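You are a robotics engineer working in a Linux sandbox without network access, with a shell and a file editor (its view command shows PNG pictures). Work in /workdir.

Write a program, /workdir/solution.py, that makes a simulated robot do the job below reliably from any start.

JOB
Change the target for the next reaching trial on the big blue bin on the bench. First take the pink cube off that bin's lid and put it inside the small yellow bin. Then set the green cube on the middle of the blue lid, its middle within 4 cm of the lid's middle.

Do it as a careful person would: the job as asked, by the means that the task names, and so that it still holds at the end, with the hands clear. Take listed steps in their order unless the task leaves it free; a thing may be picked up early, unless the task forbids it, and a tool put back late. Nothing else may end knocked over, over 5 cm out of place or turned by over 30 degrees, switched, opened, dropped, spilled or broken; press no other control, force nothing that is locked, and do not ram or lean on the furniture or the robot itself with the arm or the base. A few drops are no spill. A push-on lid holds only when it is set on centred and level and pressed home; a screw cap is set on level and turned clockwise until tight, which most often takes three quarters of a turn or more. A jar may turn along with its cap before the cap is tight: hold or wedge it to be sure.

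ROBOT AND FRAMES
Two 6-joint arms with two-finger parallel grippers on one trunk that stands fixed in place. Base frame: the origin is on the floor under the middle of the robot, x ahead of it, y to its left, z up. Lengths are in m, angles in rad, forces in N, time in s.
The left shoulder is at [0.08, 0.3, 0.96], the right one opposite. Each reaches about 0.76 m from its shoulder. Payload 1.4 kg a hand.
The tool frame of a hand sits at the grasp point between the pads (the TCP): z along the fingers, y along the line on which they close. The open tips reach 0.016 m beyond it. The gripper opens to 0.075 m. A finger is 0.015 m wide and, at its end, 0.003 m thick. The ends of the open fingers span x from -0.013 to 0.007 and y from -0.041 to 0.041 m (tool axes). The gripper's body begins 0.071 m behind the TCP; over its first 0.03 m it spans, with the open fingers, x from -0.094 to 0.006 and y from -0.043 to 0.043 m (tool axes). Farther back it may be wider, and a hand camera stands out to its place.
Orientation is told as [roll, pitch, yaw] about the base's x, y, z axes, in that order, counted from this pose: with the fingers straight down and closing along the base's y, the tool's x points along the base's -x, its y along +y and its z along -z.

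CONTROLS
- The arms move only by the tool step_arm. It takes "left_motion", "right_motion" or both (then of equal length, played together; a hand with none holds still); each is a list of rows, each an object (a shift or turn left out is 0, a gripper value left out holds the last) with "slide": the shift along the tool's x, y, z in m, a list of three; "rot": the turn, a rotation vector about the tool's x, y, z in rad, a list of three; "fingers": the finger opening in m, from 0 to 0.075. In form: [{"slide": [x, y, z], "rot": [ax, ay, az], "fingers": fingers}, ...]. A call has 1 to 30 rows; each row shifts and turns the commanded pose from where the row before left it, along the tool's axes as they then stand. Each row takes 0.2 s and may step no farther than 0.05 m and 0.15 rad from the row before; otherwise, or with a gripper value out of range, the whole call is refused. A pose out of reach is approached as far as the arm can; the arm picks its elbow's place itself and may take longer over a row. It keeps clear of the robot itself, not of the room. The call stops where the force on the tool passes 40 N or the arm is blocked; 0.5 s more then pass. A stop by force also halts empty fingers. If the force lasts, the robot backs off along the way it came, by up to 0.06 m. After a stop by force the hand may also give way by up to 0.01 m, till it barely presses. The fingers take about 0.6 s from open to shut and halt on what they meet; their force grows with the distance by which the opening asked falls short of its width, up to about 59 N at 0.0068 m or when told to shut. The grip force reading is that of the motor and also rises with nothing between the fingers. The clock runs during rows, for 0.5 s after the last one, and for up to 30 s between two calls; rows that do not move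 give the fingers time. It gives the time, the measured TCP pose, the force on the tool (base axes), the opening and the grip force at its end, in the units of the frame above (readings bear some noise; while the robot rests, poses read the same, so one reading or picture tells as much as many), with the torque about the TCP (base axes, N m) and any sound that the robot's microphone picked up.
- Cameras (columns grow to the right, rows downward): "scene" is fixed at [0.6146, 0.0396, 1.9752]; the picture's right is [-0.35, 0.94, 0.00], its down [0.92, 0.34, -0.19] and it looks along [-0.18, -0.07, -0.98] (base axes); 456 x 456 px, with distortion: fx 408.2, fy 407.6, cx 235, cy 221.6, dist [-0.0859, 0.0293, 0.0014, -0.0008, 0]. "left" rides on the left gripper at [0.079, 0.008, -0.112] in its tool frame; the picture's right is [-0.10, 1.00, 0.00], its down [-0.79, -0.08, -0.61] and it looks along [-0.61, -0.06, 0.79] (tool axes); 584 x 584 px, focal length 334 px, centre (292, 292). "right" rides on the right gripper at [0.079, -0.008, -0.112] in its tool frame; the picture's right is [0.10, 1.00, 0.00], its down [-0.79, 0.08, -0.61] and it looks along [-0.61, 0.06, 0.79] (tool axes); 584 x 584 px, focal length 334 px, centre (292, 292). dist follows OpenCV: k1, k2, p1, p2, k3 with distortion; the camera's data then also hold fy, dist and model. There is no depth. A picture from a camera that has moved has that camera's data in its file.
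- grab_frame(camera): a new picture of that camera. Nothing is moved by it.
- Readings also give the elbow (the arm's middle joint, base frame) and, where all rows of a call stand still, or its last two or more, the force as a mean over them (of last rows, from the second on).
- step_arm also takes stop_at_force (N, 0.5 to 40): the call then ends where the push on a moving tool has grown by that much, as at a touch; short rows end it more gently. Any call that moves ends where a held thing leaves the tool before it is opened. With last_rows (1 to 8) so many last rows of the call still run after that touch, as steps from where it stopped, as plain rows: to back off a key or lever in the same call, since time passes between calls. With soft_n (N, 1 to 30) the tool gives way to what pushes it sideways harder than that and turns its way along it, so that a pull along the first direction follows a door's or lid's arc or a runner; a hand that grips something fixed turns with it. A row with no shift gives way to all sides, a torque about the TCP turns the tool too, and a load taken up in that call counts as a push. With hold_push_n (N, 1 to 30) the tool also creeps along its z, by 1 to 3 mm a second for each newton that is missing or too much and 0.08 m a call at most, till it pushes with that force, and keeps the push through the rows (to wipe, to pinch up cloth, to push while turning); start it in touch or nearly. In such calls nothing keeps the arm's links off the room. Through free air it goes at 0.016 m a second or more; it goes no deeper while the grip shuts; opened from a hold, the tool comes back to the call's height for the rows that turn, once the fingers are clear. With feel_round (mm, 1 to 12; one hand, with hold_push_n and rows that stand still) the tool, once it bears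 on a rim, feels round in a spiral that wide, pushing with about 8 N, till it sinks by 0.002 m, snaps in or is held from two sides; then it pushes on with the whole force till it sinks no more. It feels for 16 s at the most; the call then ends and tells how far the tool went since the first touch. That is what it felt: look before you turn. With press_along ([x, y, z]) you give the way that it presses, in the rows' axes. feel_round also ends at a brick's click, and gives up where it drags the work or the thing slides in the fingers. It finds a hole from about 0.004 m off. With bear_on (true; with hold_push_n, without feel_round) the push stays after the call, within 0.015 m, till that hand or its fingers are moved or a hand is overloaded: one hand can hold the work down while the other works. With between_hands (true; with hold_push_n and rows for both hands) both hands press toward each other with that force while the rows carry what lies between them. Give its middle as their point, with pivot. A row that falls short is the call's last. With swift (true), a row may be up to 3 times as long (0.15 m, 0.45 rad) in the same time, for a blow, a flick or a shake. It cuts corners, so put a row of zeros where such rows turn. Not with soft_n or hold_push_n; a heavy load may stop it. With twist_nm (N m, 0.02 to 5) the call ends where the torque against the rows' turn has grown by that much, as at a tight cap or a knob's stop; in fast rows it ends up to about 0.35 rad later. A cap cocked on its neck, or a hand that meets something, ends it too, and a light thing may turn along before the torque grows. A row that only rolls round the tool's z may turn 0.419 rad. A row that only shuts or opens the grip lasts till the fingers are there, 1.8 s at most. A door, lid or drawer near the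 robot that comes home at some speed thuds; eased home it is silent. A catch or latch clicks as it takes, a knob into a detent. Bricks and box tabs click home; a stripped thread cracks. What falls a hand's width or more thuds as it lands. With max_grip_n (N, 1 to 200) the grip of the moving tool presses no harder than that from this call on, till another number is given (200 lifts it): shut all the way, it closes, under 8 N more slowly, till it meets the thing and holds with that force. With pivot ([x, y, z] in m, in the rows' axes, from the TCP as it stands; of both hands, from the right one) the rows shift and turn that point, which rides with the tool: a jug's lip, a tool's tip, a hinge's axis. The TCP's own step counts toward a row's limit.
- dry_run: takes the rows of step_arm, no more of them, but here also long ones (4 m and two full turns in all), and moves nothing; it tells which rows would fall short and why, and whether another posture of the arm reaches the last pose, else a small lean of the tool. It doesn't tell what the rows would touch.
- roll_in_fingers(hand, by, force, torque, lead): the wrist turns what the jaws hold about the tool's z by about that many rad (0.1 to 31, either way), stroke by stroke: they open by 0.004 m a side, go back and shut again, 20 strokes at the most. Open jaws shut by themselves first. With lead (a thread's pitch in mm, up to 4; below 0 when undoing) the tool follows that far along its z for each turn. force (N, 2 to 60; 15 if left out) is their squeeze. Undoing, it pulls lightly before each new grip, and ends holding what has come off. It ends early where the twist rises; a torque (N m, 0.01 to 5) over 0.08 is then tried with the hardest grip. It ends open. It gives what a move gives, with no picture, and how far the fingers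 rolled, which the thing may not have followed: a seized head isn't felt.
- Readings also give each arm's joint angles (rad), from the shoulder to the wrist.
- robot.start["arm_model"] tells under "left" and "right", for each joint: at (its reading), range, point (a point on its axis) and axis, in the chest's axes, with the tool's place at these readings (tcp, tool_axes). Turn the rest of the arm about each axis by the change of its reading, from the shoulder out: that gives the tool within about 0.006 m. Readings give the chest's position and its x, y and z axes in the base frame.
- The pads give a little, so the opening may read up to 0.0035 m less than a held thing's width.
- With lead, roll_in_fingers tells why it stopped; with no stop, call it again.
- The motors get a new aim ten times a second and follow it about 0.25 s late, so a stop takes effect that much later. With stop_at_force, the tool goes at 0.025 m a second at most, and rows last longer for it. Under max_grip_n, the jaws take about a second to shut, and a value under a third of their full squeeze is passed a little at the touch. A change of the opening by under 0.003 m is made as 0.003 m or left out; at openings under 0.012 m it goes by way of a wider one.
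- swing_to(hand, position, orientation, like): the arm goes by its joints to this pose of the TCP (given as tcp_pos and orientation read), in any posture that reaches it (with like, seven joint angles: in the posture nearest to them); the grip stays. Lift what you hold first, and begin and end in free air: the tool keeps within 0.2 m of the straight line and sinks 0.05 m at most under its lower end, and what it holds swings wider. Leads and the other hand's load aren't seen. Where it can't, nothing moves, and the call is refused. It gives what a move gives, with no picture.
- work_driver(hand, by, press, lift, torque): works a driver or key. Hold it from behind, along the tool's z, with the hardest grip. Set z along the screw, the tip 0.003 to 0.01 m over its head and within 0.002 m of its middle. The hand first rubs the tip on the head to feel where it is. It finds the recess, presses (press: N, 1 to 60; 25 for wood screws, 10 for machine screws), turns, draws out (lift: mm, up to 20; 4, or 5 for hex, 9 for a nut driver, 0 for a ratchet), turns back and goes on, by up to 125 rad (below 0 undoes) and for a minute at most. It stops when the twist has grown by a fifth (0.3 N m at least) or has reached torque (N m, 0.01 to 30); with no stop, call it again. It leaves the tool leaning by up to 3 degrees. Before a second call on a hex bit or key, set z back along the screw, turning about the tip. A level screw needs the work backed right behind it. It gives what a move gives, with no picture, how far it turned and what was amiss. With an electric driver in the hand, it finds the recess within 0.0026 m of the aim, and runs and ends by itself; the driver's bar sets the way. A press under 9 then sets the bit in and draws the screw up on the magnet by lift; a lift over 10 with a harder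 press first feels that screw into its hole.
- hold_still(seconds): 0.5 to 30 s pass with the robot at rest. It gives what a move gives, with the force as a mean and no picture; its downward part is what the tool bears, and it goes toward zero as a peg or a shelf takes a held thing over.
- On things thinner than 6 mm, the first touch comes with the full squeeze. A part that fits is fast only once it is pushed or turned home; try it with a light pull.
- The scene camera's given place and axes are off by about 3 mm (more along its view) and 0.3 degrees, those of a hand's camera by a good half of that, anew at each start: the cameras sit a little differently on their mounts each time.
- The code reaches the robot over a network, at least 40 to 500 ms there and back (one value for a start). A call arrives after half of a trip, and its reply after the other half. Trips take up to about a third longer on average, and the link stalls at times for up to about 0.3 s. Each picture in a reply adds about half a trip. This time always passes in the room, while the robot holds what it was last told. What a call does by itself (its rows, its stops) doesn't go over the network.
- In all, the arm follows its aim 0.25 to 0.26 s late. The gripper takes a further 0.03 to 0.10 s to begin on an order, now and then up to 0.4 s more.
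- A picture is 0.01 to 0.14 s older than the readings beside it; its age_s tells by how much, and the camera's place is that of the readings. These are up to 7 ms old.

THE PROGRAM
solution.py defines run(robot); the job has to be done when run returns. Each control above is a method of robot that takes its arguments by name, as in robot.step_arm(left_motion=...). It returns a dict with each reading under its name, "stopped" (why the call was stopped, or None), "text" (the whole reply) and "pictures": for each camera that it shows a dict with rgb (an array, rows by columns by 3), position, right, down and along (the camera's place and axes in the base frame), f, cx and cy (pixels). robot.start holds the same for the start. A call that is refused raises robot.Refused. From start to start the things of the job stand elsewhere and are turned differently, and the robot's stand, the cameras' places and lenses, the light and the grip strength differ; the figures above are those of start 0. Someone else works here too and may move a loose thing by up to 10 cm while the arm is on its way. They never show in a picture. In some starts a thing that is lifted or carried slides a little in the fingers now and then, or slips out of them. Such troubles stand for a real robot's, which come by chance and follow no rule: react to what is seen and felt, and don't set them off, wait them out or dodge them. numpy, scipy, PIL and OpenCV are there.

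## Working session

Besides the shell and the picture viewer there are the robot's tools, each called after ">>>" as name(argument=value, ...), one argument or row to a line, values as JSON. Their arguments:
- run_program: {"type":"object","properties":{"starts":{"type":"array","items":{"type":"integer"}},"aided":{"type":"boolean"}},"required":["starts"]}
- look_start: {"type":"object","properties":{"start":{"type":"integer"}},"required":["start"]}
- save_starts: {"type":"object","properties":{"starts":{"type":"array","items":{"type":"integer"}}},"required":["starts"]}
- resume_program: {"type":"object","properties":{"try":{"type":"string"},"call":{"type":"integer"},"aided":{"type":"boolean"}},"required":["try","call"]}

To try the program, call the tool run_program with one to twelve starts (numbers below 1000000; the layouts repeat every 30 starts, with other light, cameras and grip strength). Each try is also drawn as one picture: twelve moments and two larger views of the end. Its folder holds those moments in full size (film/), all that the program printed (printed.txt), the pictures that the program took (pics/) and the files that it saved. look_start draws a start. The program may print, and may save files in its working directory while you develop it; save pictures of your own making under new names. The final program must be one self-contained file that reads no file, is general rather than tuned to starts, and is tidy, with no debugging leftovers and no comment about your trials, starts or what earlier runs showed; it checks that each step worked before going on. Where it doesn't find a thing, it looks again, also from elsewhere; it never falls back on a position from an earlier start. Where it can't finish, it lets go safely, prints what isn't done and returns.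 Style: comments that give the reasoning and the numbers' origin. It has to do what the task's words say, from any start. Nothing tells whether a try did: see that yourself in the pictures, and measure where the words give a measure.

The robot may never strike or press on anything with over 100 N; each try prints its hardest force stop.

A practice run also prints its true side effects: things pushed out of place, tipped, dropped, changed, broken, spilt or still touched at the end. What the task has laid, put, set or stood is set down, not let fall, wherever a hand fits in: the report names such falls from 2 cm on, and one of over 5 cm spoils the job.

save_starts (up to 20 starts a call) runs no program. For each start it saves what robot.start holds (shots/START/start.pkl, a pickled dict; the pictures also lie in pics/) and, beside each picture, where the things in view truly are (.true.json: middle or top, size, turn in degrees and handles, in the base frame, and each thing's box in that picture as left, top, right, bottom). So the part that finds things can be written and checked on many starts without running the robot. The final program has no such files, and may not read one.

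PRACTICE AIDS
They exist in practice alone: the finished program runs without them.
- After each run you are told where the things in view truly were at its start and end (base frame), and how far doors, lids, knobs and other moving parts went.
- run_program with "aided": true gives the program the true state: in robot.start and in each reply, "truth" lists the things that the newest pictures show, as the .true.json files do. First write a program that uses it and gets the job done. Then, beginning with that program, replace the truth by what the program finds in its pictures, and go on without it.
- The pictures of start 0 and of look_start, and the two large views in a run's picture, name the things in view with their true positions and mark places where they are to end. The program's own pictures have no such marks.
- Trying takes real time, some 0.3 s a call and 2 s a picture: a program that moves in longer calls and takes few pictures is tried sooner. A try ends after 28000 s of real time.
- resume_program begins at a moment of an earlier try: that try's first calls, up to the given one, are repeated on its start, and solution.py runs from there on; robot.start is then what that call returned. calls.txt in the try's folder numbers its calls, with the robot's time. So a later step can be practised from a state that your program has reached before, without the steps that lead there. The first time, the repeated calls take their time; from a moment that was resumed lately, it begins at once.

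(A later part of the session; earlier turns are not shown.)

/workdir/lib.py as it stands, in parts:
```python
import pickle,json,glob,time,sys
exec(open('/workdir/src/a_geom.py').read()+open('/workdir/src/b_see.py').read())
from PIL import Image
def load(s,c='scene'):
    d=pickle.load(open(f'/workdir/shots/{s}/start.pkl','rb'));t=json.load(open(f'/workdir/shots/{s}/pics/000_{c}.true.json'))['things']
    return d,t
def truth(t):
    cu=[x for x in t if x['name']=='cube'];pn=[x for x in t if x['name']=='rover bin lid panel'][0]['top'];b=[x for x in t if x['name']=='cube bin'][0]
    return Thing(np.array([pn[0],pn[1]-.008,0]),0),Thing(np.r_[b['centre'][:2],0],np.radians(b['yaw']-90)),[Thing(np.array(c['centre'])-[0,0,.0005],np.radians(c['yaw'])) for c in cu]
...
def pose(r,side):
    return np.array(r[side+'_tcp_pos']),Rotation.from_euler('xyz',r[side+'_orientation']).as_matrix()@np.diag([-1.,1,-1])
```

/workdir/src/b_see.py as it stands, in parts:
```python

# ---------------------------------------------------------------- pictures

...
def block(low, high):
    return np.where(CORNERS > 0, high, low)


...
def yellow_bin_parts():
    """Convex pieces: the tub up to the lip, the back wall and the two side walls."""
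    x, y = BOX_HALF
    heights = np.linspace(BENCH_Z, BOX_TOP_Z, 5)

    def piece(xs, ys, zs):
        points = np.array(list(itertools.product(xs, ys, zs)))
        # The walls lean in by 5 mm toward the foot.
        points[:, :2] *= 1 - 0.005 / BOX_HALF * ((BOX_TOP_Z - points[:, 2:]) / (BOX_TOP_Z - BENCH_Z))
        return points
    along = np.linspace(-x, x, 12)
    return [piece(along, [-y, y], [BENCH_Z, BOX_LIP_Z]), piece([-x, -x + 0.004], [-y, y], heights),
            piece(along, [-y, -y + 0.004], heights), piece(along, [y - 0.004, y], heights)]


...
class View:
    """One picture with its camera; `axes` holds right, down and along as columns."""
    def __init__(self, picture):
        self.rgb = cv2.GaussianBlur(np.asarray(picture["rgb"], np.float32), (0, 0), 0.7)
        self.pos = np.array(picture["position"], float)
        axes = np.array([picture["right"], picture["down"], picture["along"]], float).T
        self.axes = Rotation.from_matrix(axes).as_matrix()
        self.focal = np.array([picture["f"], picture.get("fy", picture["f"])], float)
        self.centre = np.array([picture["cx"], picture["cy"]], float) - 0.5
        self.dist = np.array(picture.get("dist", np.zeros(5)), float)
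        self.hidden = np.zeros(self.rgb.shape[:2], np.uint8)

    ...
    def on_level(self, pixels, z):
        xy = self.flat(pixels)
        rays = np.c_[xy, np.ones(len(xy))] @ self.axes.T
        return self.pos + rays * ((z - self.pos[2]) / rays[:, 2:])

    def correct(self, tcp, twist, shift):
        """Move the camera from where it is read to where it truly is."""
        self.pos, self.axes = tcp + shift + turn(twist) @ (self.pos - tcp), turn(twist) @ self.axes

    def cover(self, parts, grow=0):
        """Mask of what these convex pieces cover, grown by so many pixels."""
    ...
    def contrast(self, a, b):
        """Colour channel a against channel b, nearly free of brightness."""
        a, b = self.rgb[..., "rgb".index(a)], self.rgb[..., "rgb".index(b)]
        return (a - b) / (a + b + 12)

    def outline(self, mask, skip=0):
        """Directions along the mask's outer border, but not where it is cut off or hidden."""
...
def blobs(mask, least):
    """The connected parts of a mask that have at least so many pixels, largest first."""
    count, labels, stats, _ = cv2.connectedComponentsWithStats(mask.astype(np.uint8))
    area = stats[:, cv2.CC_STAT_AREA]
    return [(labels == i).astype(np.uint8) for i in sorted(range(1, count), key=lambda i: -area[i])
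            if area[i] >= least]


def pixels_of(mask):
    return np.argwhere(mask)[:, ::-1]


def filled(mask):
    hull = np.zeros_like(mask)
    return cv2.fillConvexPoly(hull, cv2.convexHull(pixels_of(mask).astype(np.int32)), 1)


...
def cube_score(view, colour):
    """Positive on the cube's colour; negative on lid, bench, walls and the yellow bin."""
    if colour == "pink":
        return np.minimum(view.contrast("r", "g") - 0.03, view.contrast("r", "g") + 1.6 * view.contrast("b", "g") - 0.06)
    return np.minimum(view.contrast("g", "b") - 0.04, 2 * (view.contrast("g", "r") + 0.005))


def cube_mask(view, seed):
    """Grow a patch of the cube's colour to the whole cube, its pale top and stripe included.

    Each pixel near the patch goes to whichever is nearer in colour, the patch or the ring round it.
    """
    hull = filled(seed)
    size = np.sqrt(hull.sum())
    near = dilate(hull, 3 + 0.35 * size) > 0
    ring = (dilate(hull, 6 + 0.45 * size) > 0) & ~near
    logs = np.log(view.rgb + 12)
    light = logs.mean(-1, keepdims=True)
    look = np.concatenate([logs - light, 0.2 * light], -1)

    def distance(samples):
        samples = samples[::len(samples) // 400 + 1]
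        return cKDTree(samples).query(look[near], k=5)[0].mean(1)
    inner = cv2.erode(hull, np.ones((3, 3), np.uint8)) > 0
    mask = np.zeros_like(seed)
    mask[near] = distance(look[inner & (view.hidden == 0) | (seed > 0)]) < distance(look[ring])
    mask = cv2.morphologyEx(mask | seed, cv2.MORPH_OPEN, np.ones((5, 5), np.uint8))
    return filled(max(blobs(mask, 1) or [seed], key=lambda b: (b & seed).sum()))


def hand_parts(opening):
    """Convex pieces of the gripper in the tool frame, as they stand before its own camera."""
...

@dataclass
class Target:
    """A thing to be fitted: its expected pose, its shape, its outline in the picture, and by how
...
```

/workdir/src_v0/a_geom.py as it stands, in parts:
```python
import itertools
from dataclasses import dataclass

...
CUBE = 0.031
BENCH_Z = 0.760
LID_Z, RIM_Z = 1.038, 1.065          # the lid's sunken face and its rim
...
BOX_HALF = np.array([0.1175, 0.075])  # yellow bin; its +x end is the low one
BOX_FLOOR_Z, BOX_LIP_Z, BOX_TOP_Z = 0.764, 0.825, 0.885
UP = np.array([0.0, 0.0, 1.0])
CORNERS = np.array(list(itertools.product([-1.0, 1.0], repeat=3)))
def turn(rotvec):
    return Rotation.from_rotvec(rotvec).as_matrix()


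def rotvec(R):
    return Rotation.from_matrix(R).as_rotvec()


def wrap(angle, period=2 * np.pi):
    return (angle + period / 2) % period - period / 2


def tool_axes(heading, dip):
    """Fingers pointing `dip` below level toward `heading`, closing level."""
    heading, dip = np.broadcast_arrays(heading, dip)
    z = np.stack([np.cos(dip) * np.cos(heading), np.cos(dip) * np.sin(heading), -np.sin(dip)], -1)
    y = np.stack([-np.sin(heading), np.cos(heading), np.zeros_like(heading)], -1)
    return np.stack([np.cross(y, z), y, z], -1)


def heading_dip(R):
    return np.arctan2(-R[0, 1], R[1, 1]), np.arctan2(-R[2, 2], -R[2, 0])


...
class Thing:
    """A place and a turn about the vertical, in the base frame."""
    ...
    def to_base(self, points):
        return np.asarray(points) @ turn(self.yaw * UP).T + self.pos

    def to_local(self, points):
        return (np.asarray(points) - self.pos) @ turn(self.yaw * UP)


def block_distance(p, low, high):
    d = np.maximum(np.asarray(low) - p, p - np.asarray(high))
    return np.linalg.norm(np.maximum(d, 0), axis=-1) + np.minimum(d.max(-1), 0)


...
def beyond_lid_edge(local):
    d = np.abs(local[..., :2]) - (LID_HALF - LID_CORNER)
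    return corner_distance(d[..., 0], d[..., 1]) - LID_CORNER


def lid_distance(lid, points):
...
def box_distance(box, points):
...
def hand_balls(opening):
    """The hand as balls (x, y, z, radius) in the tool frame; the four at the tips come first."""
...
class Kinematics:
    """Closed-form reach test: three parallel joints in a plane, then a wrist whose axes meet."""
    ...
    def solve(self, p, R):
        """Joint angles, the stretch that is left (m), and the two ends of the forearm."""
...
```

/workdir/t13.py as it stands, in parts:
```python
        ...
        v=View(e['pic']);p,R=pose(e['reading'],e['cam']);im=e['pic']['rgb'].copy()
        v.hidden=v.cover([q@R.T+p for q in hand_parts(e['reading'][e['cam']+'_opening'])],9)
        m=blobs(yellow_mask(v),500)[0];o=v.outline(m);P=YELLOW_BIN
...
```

View /tmp/a.png

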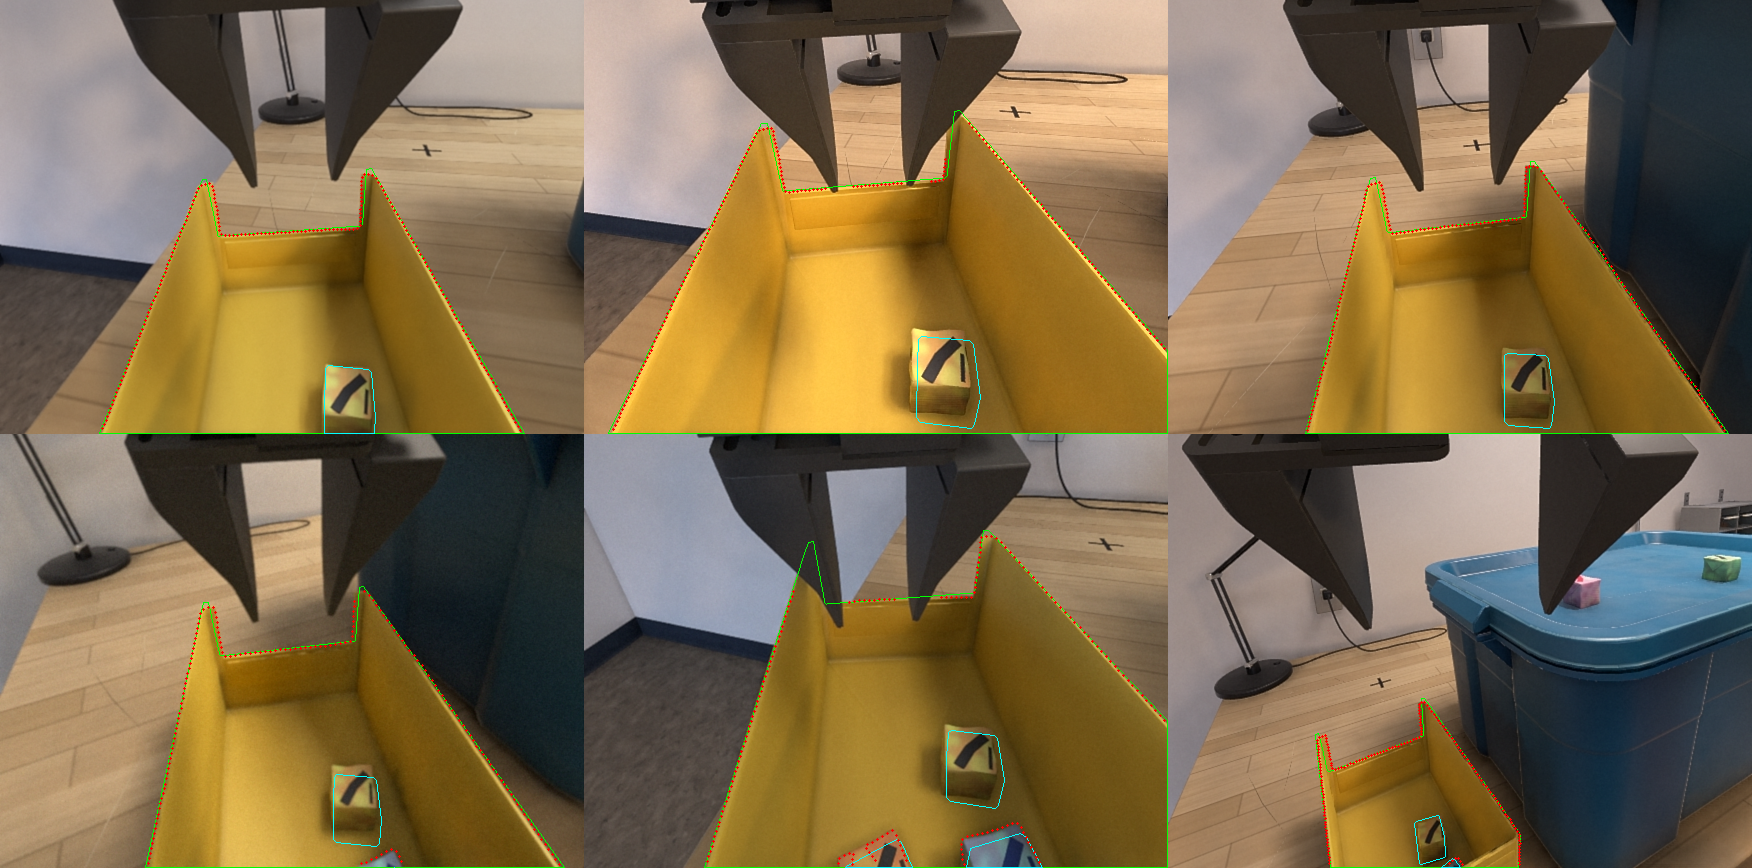

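```bash
cd /workdir && python - <<'E'
s=open('src/b_see.py').read()
s=s.replace('''            piece(along, [-y, -y + 0.004], heights), piece(along, [y - 0.004, y], heights)]''','''            piece(along, [-y, -y + 0.006], heights), piece(along, [y - 0.006, y], heights)]''')
s=s.replace('''def cube_mask(view, seed):''','''def spot_cube(view, colour, region, z):
    """Middle of the best cube-sized patch of this colour in the region, at height z, or None."""
    score = cube_score(view, colour)
    size = CUBE * view.focal[0] / (view.pos[2] - z)
    if colour == "green" and z > LID_Z:
        # In the lid's glare the green cube is nearly white, but still yellower than its surroundings.
        around = cv2.medianBlur(view.rgb.astype(np.uint8), 2 * int(1.6 * size) + 1) + 12.0
        tint = np.log((view.rgb + 12) / around)
        score = (tint[..., 1] - tint[..., 2]) / 2 - 2 * np.maximum(view.contrast("r", "g") - 0.03, 0)
    disc = cv2.getStructuringElement(cv2.MORPH_ELLIPSE, (2 * round(0.6 * size) + 1,) * 2)
    score = cv2.filter2D(np.clip(score, -0.03, 0.12).astype(np.float32), -1, disc / disc.sum()) * region
    if score.max() < 0.025:
        return None
    patch = max(blobs(score > 0.6 * score.max(), 1), key=lambda mask: (score * mask).max())
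    if patch.sum() > 3 * size**2:
        return None
    return view.on_level(pixels_of(patch).mean(0), z)[0]


def cube_mask(view, seed):''')
s=s.replace('''@dataclass
class Target:''','''def box_outline(view, mask):
    """The yellow bin's outline; what lies in it at the picture's edge makes no bay in that."""
    frame = filled(mask)
    frame[2:-2, 2:-2] = 0
    return view.outline(mask | frame)


def box_contents(view, box):
    """Places (in the bin's frame) where its floor is not plain yellow: other things lie there."""
    x, y = BOX_HALF - 0.015
    floor = view.cover([box.to_base(block([-x, -y, BOX_FLOOR_Z], [x, y, BOX_FLOOR_Z]))]) > view.hidden
    if floor.sum() < 500:
        return np.zeros((0, 3))
    yellow = view.contrast("g", "b")
    # Shadows keep the floor's hue; the cubes' faces and stripes have half of it or less.
    other = floor & (yellow < 0.55 * np.median(yellow[floor]))
    other = cv2.morphologyEx(other.astype(np.uint8), cv2.MORPH_OPEN, np.ones((5, 5), np.uint8))
    if not other.any():
        return np.zeros((0, 3))
    tops = box.to_local(view.on_level(pixels_of(other), BOX_FLOOR_Z + CUBE))
    return np.unique(np.round(tops, 2), axis=0) * [1, 1, 0] + (BOX_FLOOR_Z + CUBE / 2) * UP


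@dataclass
class Target:''')
open('src/b_see.py','w').write(s)
s=open('src/a_geom.py').read()
s=s.replace('from dataclasses import dataclass','from dataclasses import dataclass, field')
open('src/a_geom.py','w').write(s)
E
cat > src/c_move.py <<'E'


# ---------------------------------------------------------------- moving
# A pose is (x, y, z, heading, dip) of the TCP where it truly is; the fingers close level.

TIP_GAP, BODY_GAP = 0.005, 0.013  # wanted gaps; a 3 degree error moves the camera by 8 mm
LEAST_ROOM = 0.35                 # no pose is used that keeps less than this share of them


class Setback(Exception):
    """A step did not work out. The job goes on from a new look."""


@dataclass
class World:
    """What has been seen so far."""
    lid: Thing = None
    box: Thing = None
    cubes: dict = field(default_factory=dict)
    contents: np.ndarray = field(default_factory=lambda: np.zeros((0, 3)))

    def distance(self, points, but=None):
        """Distance from each point to the nearest thing, leaving out the cube of one colour."""
        found = [points[..., 2] - BENCH_Z]
        if self.lid is None:
            found.append(block_distance(points, [0.35, -1, 0], [2, 0.2, RIM_Z]))
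        else:
            found.append(lid_distance(self.lid, points))
        if self.box is not None:
            found.append(box_distance(self.box, points))
            if len(self.contents):
                found.append(cKDTree(self.box.to_base(self.contents)).query(points)[0] - CUBE / 2)
        for colour, cube in self.cubes.items():
            if colour != but:
                found.append(block_distance(cube.to_local(points), -CUBE / 2, CUBE / 2))
        return np.minimum.reduce(found)

    def floor_under(self, point):
        """Height of the surface on which a thing at this point lies or would land."""
        if point[2] > LID_Z - 0.05 and beyond_lid_edge(self.lid.to_local(point)) < 0:
            return LID_Z
        if self.box is not None and (np.abs(self.box.to_local(point)[:2]) < BOX_HALF).all():
            return BOX_FLOOR_Z
        return BENCH_Z


@dataclass
class Load:
    """A cube in the fingers: its middle in the tool frame, and the dip at which it is level."""
    colour: str
    offset: np.ndarray
    dip: float


def axes_of(pose):
    return tool_axes(pose[..., 3], pose[..., 4])


def stride(step):
    """Length of a change of pose; a radian counts as 0.25 m, the length of the hand."""
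    return np.linalg.norm(step * [1, 1, 1, 0.25, 0.25], axis=-1)


def shortfall(value, wanted, scale):
    return (np.maximum(wanted - value, 0) / scale)**2


class Arm:
    def __init__(self, robot, side, world):
        self.robot, self.side, self.world = robot, side, world
        self.sign = 1 if side == "left" else -1
        self.kinematics = Kinematics(robot.start, side)
        self.twist, self.shift = np.zeros(3), np.zeros(3)  # the true hand against its reading
        self.load = None
        self.note(robot.start)
        self.aim = self.tcp, self.axes  # the commanded pose, from which the rows count
        self.mount = self.axes.T @ (robot.start["pictures"][side]["position"] - self.tcp)

    def note(self, reply):
        self.tcp = np.array(reply[self.side + "_tcp_pos"], float)
        turned = Rotation.from_euler("xyz", reply[self.side + "_orientation"]).as_matrix()
        self.axes = turned @ np.diag([-1.0, 1.0, -1.0])
        self.opening = reply[self.side + "_opening"]

    def true_axes(self):
        return turn(self.twist) @ self.axes

    def where(self):
        return np.r_[self.tcp + self.shift, heading_dip(self.true_axes())]

    def as_read(self, pose):
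        return pose[..., :3] - self.shift, turn(-self.twist) @ axes_of(pose)

    def slack(self, pose):
        return self.kinematics.slack(*self.as_read(pose))

    def room(self, pose, opening, but=None, offset=None):
        """The narrowest gap to anything, as a share of the wanted gap; `offset` adds a held cube."""
        balls = np.vstack([hand_balls(opening), np.r_[self.mount + [0.008, 0, -0.010], 0.014]])
        wanted = np.r_[[TIP_GAP] * 4, [BODY_GAP] * (len(balls) - 4)]
        if offset is not None:
            balls, wanted = np.vstack([balls, np.r_[offset, 0.02]]), np.r_[wanted, TIP_GAP]
        points = pose[..., None, :3] + np.einsum("...ij,kj->...ki", axes_of(pose), balls[:, :3])
        hand = ((self.world.distance(points, but) - balls[:, 3]) / wanted).min(-1)
        forearm = np.linspace(*self.kinematics.solve(*self.as_read(pose))[2:], 6)
        return np.minimum(hand, (self.world.distance(forearm, but).min(0) - 0.045) / BODY_GAP)

    def strain(self, pose, opening, but=None, offset=None):
        """Cost of poses that are tight or near the end of the reach; infinite beyond either."""
        slack = self.slack(pose)
        cost, able = np.full(slack.shape, np.inf), slack > 0.001
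        room = self.room(pose[able], opening, but, offset)
        cost[able] = np.where(room < LEAST_ROOM, np.inf, shortfall(room, 1.3, 0.3))
        return cost + shortfall(slack, 0.010, 0.006)

    def sees(self, pose, cube):
        """Whether from these poses the camera sees the foot of a cube over the lid's rim."""
        camera = pose[..., :3] + axes_of(pose) @ self.mount
        toward = (camera - cube) * [1, 1, 0]
        foot = cube + CUBE / 2 * (toward / np.linalg.norm(toward, axis=-1, keepdims=True) - UP)
        return lid_distance(self.world.lid, np.linspace(camera, foot, 24)[:-4]).min(0) > 0.001

    def send(self, rows, **options):
        """Play rows; raise where a push stops them or the cube is lost."""
        for first in range(0, len(rows), 30):
            reply = self.robot.step_arm(**{self.side + "_motion": rows[first:first + 30]}, **options)
            self.note(reply)
            if reply["stopped"] or np.linalg.norm(self.aim[0] - self.tcp) > 0.025 and first + 30 >= len(rows):
                self.aim = self.tcp, self.axes
            if self.load and not holds_cube(self.opening):
                colour, self.load = self.load.colour, None
                self.world.cubes[colour] = Thing(self.where()[:3], 0.0)
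                raise Setback(f"The {colour} cube slipped out of the fingers.")
            if reply["stopped"]:
                raise Setback(f"The {self.side} arm was stopped: {reply['stopped']}")

    def follow(self, corners, step=0.02, trim=0.0, **options):
        """Go straight from corner to corner, easing in and out so that the soft joints don't swing.

        The arm rests off its aim; `trim` is the share of that error which is taken to last.
        """
        poses = [self.where()]
        for corner in corners:
            count = int(max(np.ceil(stride(corner - poses[-1]) / step), 3))
            t = np.linspace(0, 1, count + 1)[1:, None]
            poses.extend(poses[-1] + t * t * (3 - 2 * t) * (corner - poses[-1]))
        places, axes = self.as_read(np.array(poses))
        p, R = self.aim
        offsets = np.linspace(np.r_[p - places[0], rotvec(R @ axes[0].T)],
                              trim * np.r_[p - self.tcp, rotvec(R @ self.axes.T)], len(poses))
        rows = []
        for place, axis, offset in list(zip(places, axes, offsets))[1:]:
            next_p, next_R = place + offset[:3], turn(offset[3:]) @ axis
            rows.append({"slide": (R.T @ (next_p - p)).tolist(), "rot": rotvec(R.T @ next_R).tolist()})
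            p, R = next_p, next_R
        self.aim = p, R
        self.send(rows + [{}], **options)

    def settle(self, pose):
        """Go the last centimetres to a pose, and take out what the joints' friction leaves."""
        for _ in range(3):
            self.follow([pose], step=0.006, trim=0.8)
            if stride(self.where() - pose) < 0.004:
                break

    def travel(self, goal):
        """Go to a pose by the shortest of many two-corner ways that stays clear and in reach."""
        start = self.where()
        if stride(goal - start) < 0.003:
            return
        shoulder = self.kinematics.foot
        ways = []
        for shares, level, pull, lean in itertools.product(
                [(0.33, 0.67), (0, 1), (0, 0.6), (0.4, 1), (0.75, 1), (0, 0.25)],
                [-1, -0.02, 0, 0.025, 0.06, 0.12], [0, 0.06, 0.15, 0.3], [0, -0.2]):
            corners = start + np.array(shares)[:, None] * (goal - start)
            corners[:, 2] = np.maximum(corners[:, 2], max(start[2], goal[2]) + level)
            corners[:, :2] += pull * (shoulder[:2] - corners[:, :2])
            corners[:, 4] += lean
            ways.append([start, *corners, goal])
        ways = np.array(ways)
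        poses = np.linspace(ways[:, :-1], ways[:, 1:], 12, axis=2).reshape(len(ways), -1, 5)
        lengths = stride(np.diff(ways, axis=1))
        colour, offset = (self.load.colour, self.load.offset) if self.load else (None, None)
        room, slack = self.room(poses, self.opening, colour, offset), self.slack(poses)
        tight = shortfall(room, 2.2, 1.0) + shortfall(slack, 0.008, 0.004)
        cost = lengths.sum(1) + (tight * np.repeat(lengths, 12, axis=1)).sum(1) / 12
        # A way may be as tight as its ends, which are given, but no tighter.
        cost[room.min(1) < min(1.0, room[0, 0], room[0, -1]) - 0.2] = np.inf
        cost[slack.min(1) < min(0.0, slack[0, 0], slack[0, -1]) - 0.002] = np.inf
        best = int(np.argmin(cost))
        if np.isinf(cost[best]):
            raise Setback(f"The {self.side} arm has no clear way.")
        self.follow([goal] if best == 0 else ways[best, 1:][lengths[best] > 1e-4])

    def set_fingers(self, opening, **options):
        self.send([{"fingers": opening}, {}, {}], **options)

    def look(self):
        """A picture from the hand at rest, its camera put where it is known to truly be."""
        for _ in range(4):
            view = View(self.robot.grab_frame(camera=self.side)["pictures"][self.side])
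            if np.linalg.norm(view.pos - self.tcp - self.axes @ self.mount) < 0.001:
                break
            self.note(self.robot.hold_still(seconds=0.5))
        parts = hand_parts(self.opening) + ([self.load.offset + CORNERS * 0.024] if self.load else [])
        view.hidden = view.cover([part @ self.axes.T + self.tcp for part in parts], 9)
        view.correct(self.tcp, self.twist, self.shift)
        return view

    def learn(self, twist, shift):
        self.twist, self.shift = rotvec(turn(twist) @ turn(self.twist)), self.shift + shift


def holds_cube(opening):
    """The pads give 3.5 mm; a cube gripped across its edges measures up to 44 mm."""
    return 0.022 < opening < 0.045


# ---------------------------------------------------------------- planning

HEADINGS, DIPS = np.radians(np.arange(-90, 91, 5)), np.radians(np.arange(24, 89, 2))
GRIP_OFFSET = np.array([-0.002, 0.0, 0.008])  # the cube's middle between the pads
WIDE, NARROW = 0.066, 0.048                   # openings: 17 mm a side to spare, or 8 mm by a wall


@dataclass
class Plan:
    """A pose at a cube, and the pose from which the hand goes straight in and to which it returns."""
    cost: float = np.inf
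    pose: np.ndarray = None
    standoff: np.ndarray = None
    opening: float = WIDE
    cube: np.ndarray = None


def grid(*values):
    """All combinations of the values' rows."""
    picks = np.meshgrid(*[np.arange(len(v)) for v in values], indexing="ij")
    return [np.asarray(v)[pick.ravel()] for v, pick in zip(values, picks)]


def best_plan(arm, colour, middles, offsets, headings, dips, cost, opening):
    """Of these ways to have a cube in the hand, the best one that has a straight way in and out."""
    poses = np.c_[middles - np.einsum("nij,nj->ni", tool_axes(headings, dips), offsets), headings, dips]
    fair = np.flatnonzero(cost < 12)
    cost = cost[fair] + arm.strain(poses[fair], opening, colour)
    order = [i for i in np.argsort(cost)[:120:3] if np.isfinite(cost[i])]
    if not order:
        return Plan()
    pick, cost, rise, lean = [*grid(order, np.radians([30, 40, 50, 60, 70, 85]), np.radians([0, -6, -12, -20]))
                              ][:1] + [cost] + grid(order, np.radians([30, 40, 50, 60, 70, 85]), np.radians([0, -6, -12, -20]))[1:]
    cost, pick = cost[pick], fair[pick]
    poses, middles = poses[pick], middles[pick]
    # Below the lid the standoff is higher than the yellow bin, wherever that may have been pushed.
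    length = 0.07 if middles[0, 2] > LID_Z else 0.19
    back = np.c_[-np.cos(rise) * np.cos(poses[:, 3]), -np.cos(rise) * np.sin(poses[:, 3]), np.sin(rise)]
    standoffs = poses + np.c_[length * back, np.zeros(len(back)), lean]
    line = np.linspace(poses + 0.02 / length * (standoffs - poses), standoffs, round(length / 0.014))
    cost = (cost + arm.strain(line, opening, colour, GRIP_OFFSET).mean(0) + ((rise - 1.0) / 0.5)**2
            + (lean / 0.25)**2 + 5 * ~arm.sees(standoffs, middles))
    best = np.argmin(cost)
    return Plan(cost[best], poses[best], standoffs[best], opening, middles[best])


def plan_grip(arm, colour, cube, dip):
    """How to take a cube by two faces, at a dip near that at which it will be set down."""
    # Near the end of the reach the cube is taken nearer the fingertips.
    offsets = [GRIP_OFFSET + [x, 0, z] for x in (0, 0.004, 0.008) for z in (-0.004, 0, 0.004, 0.008)]
    offsets, headings, dips = grid(offsets, HEADINGS, DIPS)
    cost = ((wrap(headings - cube.yaw, np.pi / 2) / 0.2)**2 + ((dips - dip) / 0.3)**2
            + (((offsets - GRIP_OFFSET) / 0.007)**2).sum(1))
    middles = np.tile(cube.pos, (len(cost), 1))
    plan = best_plan(arm, colour, middles, offsets, headings, dips, cost, WIDE)
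    if plan.cost > 4:
        narrow = best_plan(arm, colour, middles, offsets, headings, dips, cost + 2, NARROW)
        plan = min(plan, narrow, key=lambda p: p.cost)
    return plan


def plan_place(arm, load, spots, tilt_scale=0.25):
    """How to set a cube down, nearly flat, on one of the spots (x, y, z of the surface, cost)."""
    spots, headings, dips = grid(spots, HEADINGS, DIPS)
    tilt = (dips - load.dip) * (tilt_scale < 0.5)
    middles = spots[:, :3] + np.outer(CUBE / 2 * (np.cos(tilt) + np.abs(np.sin(tilt))), UP)
    cost = spots[:, 3] + ((dips - load.dip) / tilt_scale)**2 + 99 * (np.abs(tilt) > np.radians(33))
    return best_plan(arm, load.colour, middles, np.tile(load.offset, (len(cost), 1)), headings, dips, cost, NARROW)
E
python - <<'E'
s=open('/workdir/src/c_move.py').read()
a=s.index("    pick, cost, rise, lean = [*grid");b=s.index("    cost, pick = cost[pick]")
s=s[:a]+"    pick, rise, lean = grid(order, np.radians([30, 40, 50, 60, 70, 85]), np.radians([0, -6, -12, -20]))\n"+s[b:]
open('/workdir/src/c_move.py','w').write(s)
s=open('/workdir/lib.py').read()
s=s.replace("+open('/workdir/src/b_see.py').read())","+open('/workdir/src/b_see.py').read()+open('/workdir/src/c_move.py').read())")
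open('/workdir/lib.py','w').write(s)
E
cat > t18.py <<'E'
from lib import *
class Rb: pass
def show(n,p):
    if not np.isfinite(p.cost): return '%s: -'%n
    d=p.standoff-p.pose
    return '%s: c%.1f h%.0f d%.0f up%.0f ln%.0f op%.0f off%s'%(n,p.cost,*np.degrees(p.pose[3:]),np.degrees(np.arctan2(d[2],np.hypot(*d[:2]))),np.degrees(d[4]),p.opening*1e3,np.round((axes_of(p.pose).T@(p.cube-p.pose[:3]))[[0,2]]*1e3).astype(int))
seen=set()
for s in range(30):
    d,t=load(s);L,B,C=truth(t);k=tuple(L.pos[:2].round(2))
    if k in seen: continue
    seen.add(k);r=Rb();r.start=d;w=World(L,B,{'pink':C[0],'green':C[1]})
    A={x:Arm(r,x,w) for x in('left','right')};t0=time.time()
    print(s,k)
    for x in A: print('  ',show(x+' pink',plan_grip(A[x],'pink',C[0],1.0)))
    ld=Load('green',GRIP_OFFSET,1.05)
    pl=plan_place(A['right'],ld,[np.r_[L.pos[:2],LID_Z,0]],.6);print('  ',show('mid',pl))
    print('  ',show('green',plan_grip(A['right'],'green',C[1],pl.pose[4])))
    sp=[np.r_[B.to_base([x,y,BOX_FLOOR_Z]),0] for x in(.03,.045,.06) for y in(-.01,0,.01)]
    pl=plan_place(A['left'],Load('pink',GRIP_OFFSET,1.05),sp,.6);print('  ',show('box',pl),B.to_local(pl.cube)*1e3,'%.1f s'%(time.time()-t0))
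E
python t18.py
```

```text
0 (np.float64(0.61), np.float64(-0.25))
   left pink: c10.5 h-75 d28 up60 ln-6 op66 off[-2 16]
   right pink: c0.8 h0 d48 up60 ln-6 op66 off[2 8]
   mid: c0.7 h5 d48 up50 ln0 op48 off[-2  8]
   green: c0.3 h0 d48 up60 ln0 op66 off[-2 12]
   box: c0.2 h-15 d76 up60 ln0 op48 off[-2  8] [ 45.    0.  779.5] 1.6 s
1 (np.float64(0.66), np.float64(-0.2))
   left pink: c13.3 h-5 d32 up50 ln-6 op66 off[-2 16]
   right pink: c6.5 h0 d36 up60 ln-6 op66 off[-2 16]
   mid: c1.7 h20 d38 up50 ln0 op48 off[-2  8]
   green: c0.3 h0 d38 up60 ln0 op66 off[2 8]
   box: c2.5 h15 d60 up85 ln-6 op48 off[-2  8] [ 60.   -0.  779.5] 1.2 s
2 (np.float64(0.56), np.float64(-0.25))
   left pink: c5.0 h-75 d38 up60 ln-6 op66 off[-2 16]
   right pink: c0.4 h0 d54 up50 ln0 op66 off[2 8]
   mid: c0.5 h0 d56 up50 ln0 op48 off[-2  8]
   green: c0.3 h0 d56 up60 ln0 op66 off[2 8]
   box: c0.2 h25 d76 up60 ln0 op48 off[-2  8] [ 45.   -0.  779.5] 1.9 s
3 (np.float64(0.61), np.float64(-0.2))
   left pink: c6.6 h0 d36 up60 ln-6 op66 off[-2 16]
   right pink: c1.9 h5 d46 up60 ln-6 op66 off[-2 12]
   mid: c0.7 h20 d44 up60 ln0 op48 off[-2  8]
   green: c0.3 h0 d44 up60 ln0 op66 off[-2 12]
   box: c0.2 h25 d76 up60 ln0 op48 off[-2  8] [ 45.    0.  779.5] 1.6 s
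4 (np.float64(0.56), np.float64(-0.15))
   left pink: c0.7 h0 d50 up60 ln-6 op66 off[-2 12]
   right pink: c1.5 h5 d46 up60 ln-6 op66 off[-2 12]
   mid: c0.6 h10 d54 up50 ln0 op48 off[-2  8]
   green: c0.3 h0 d54 up60 ln0 op66 off[-2 12]
   box: c0.2 h5 d76 up60 ln0 op48 off[-2  8] [ 45.   -0.  779.5] 1.8 s
11 (np.float64(0.61), np.float64(-0.15))
   left pink: c2.8 h-5 d44 up60 ln-6 op66 off[-2 16]
   right pink: c6.7 h0 d36 up60 ln-6 op66 off[-2 16]
   mid: c0.8 h15 d46 up50 ln0 op48 off[-2  8]
   green: c0.3 h0 d46 up60 ln0 op66 off[2 8]
   box: c0.2 h-15 d76 up60 ln0 op48 off[-2  8] [ 45.   -0.  779.5] 1.6 s
20 (np.float64(0.56), np.float64(-0.2))
   left pink: c2.7 h-10 d46 up60 ln-6 op66 off[-2 16]
   right pink: c0.7 h0 d50 up60 ln-6 op66 off[2 8]
   mid: c0.5 h15 d56 up50 ln0 op48 off[-2  8]
   green: c0.3 h0 d56 up60 ln0 op66 off[-2 12]
   box: c0.2 h10 d76 up60 ln0 op48 off[-2  8] [ 45.   -0.  779.5] 1.7 s
25 (np.float64(0.66), np.float64(-0.25))
   left pink: -
   right pink: c3.9 h0 d42 up60 ln-6 op66 off[-2 16]
   mid: c1.5 h15 d40 up50 ln0 op48 off[-2  8]
   green: c0.3 h0 d40 up60 ln0 op66 off[-2 12]
   box: c1.3 h10 d64 up70 ln0 op48 off[-2  8] [ 60.    0.  779.5] 1.1 s
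```

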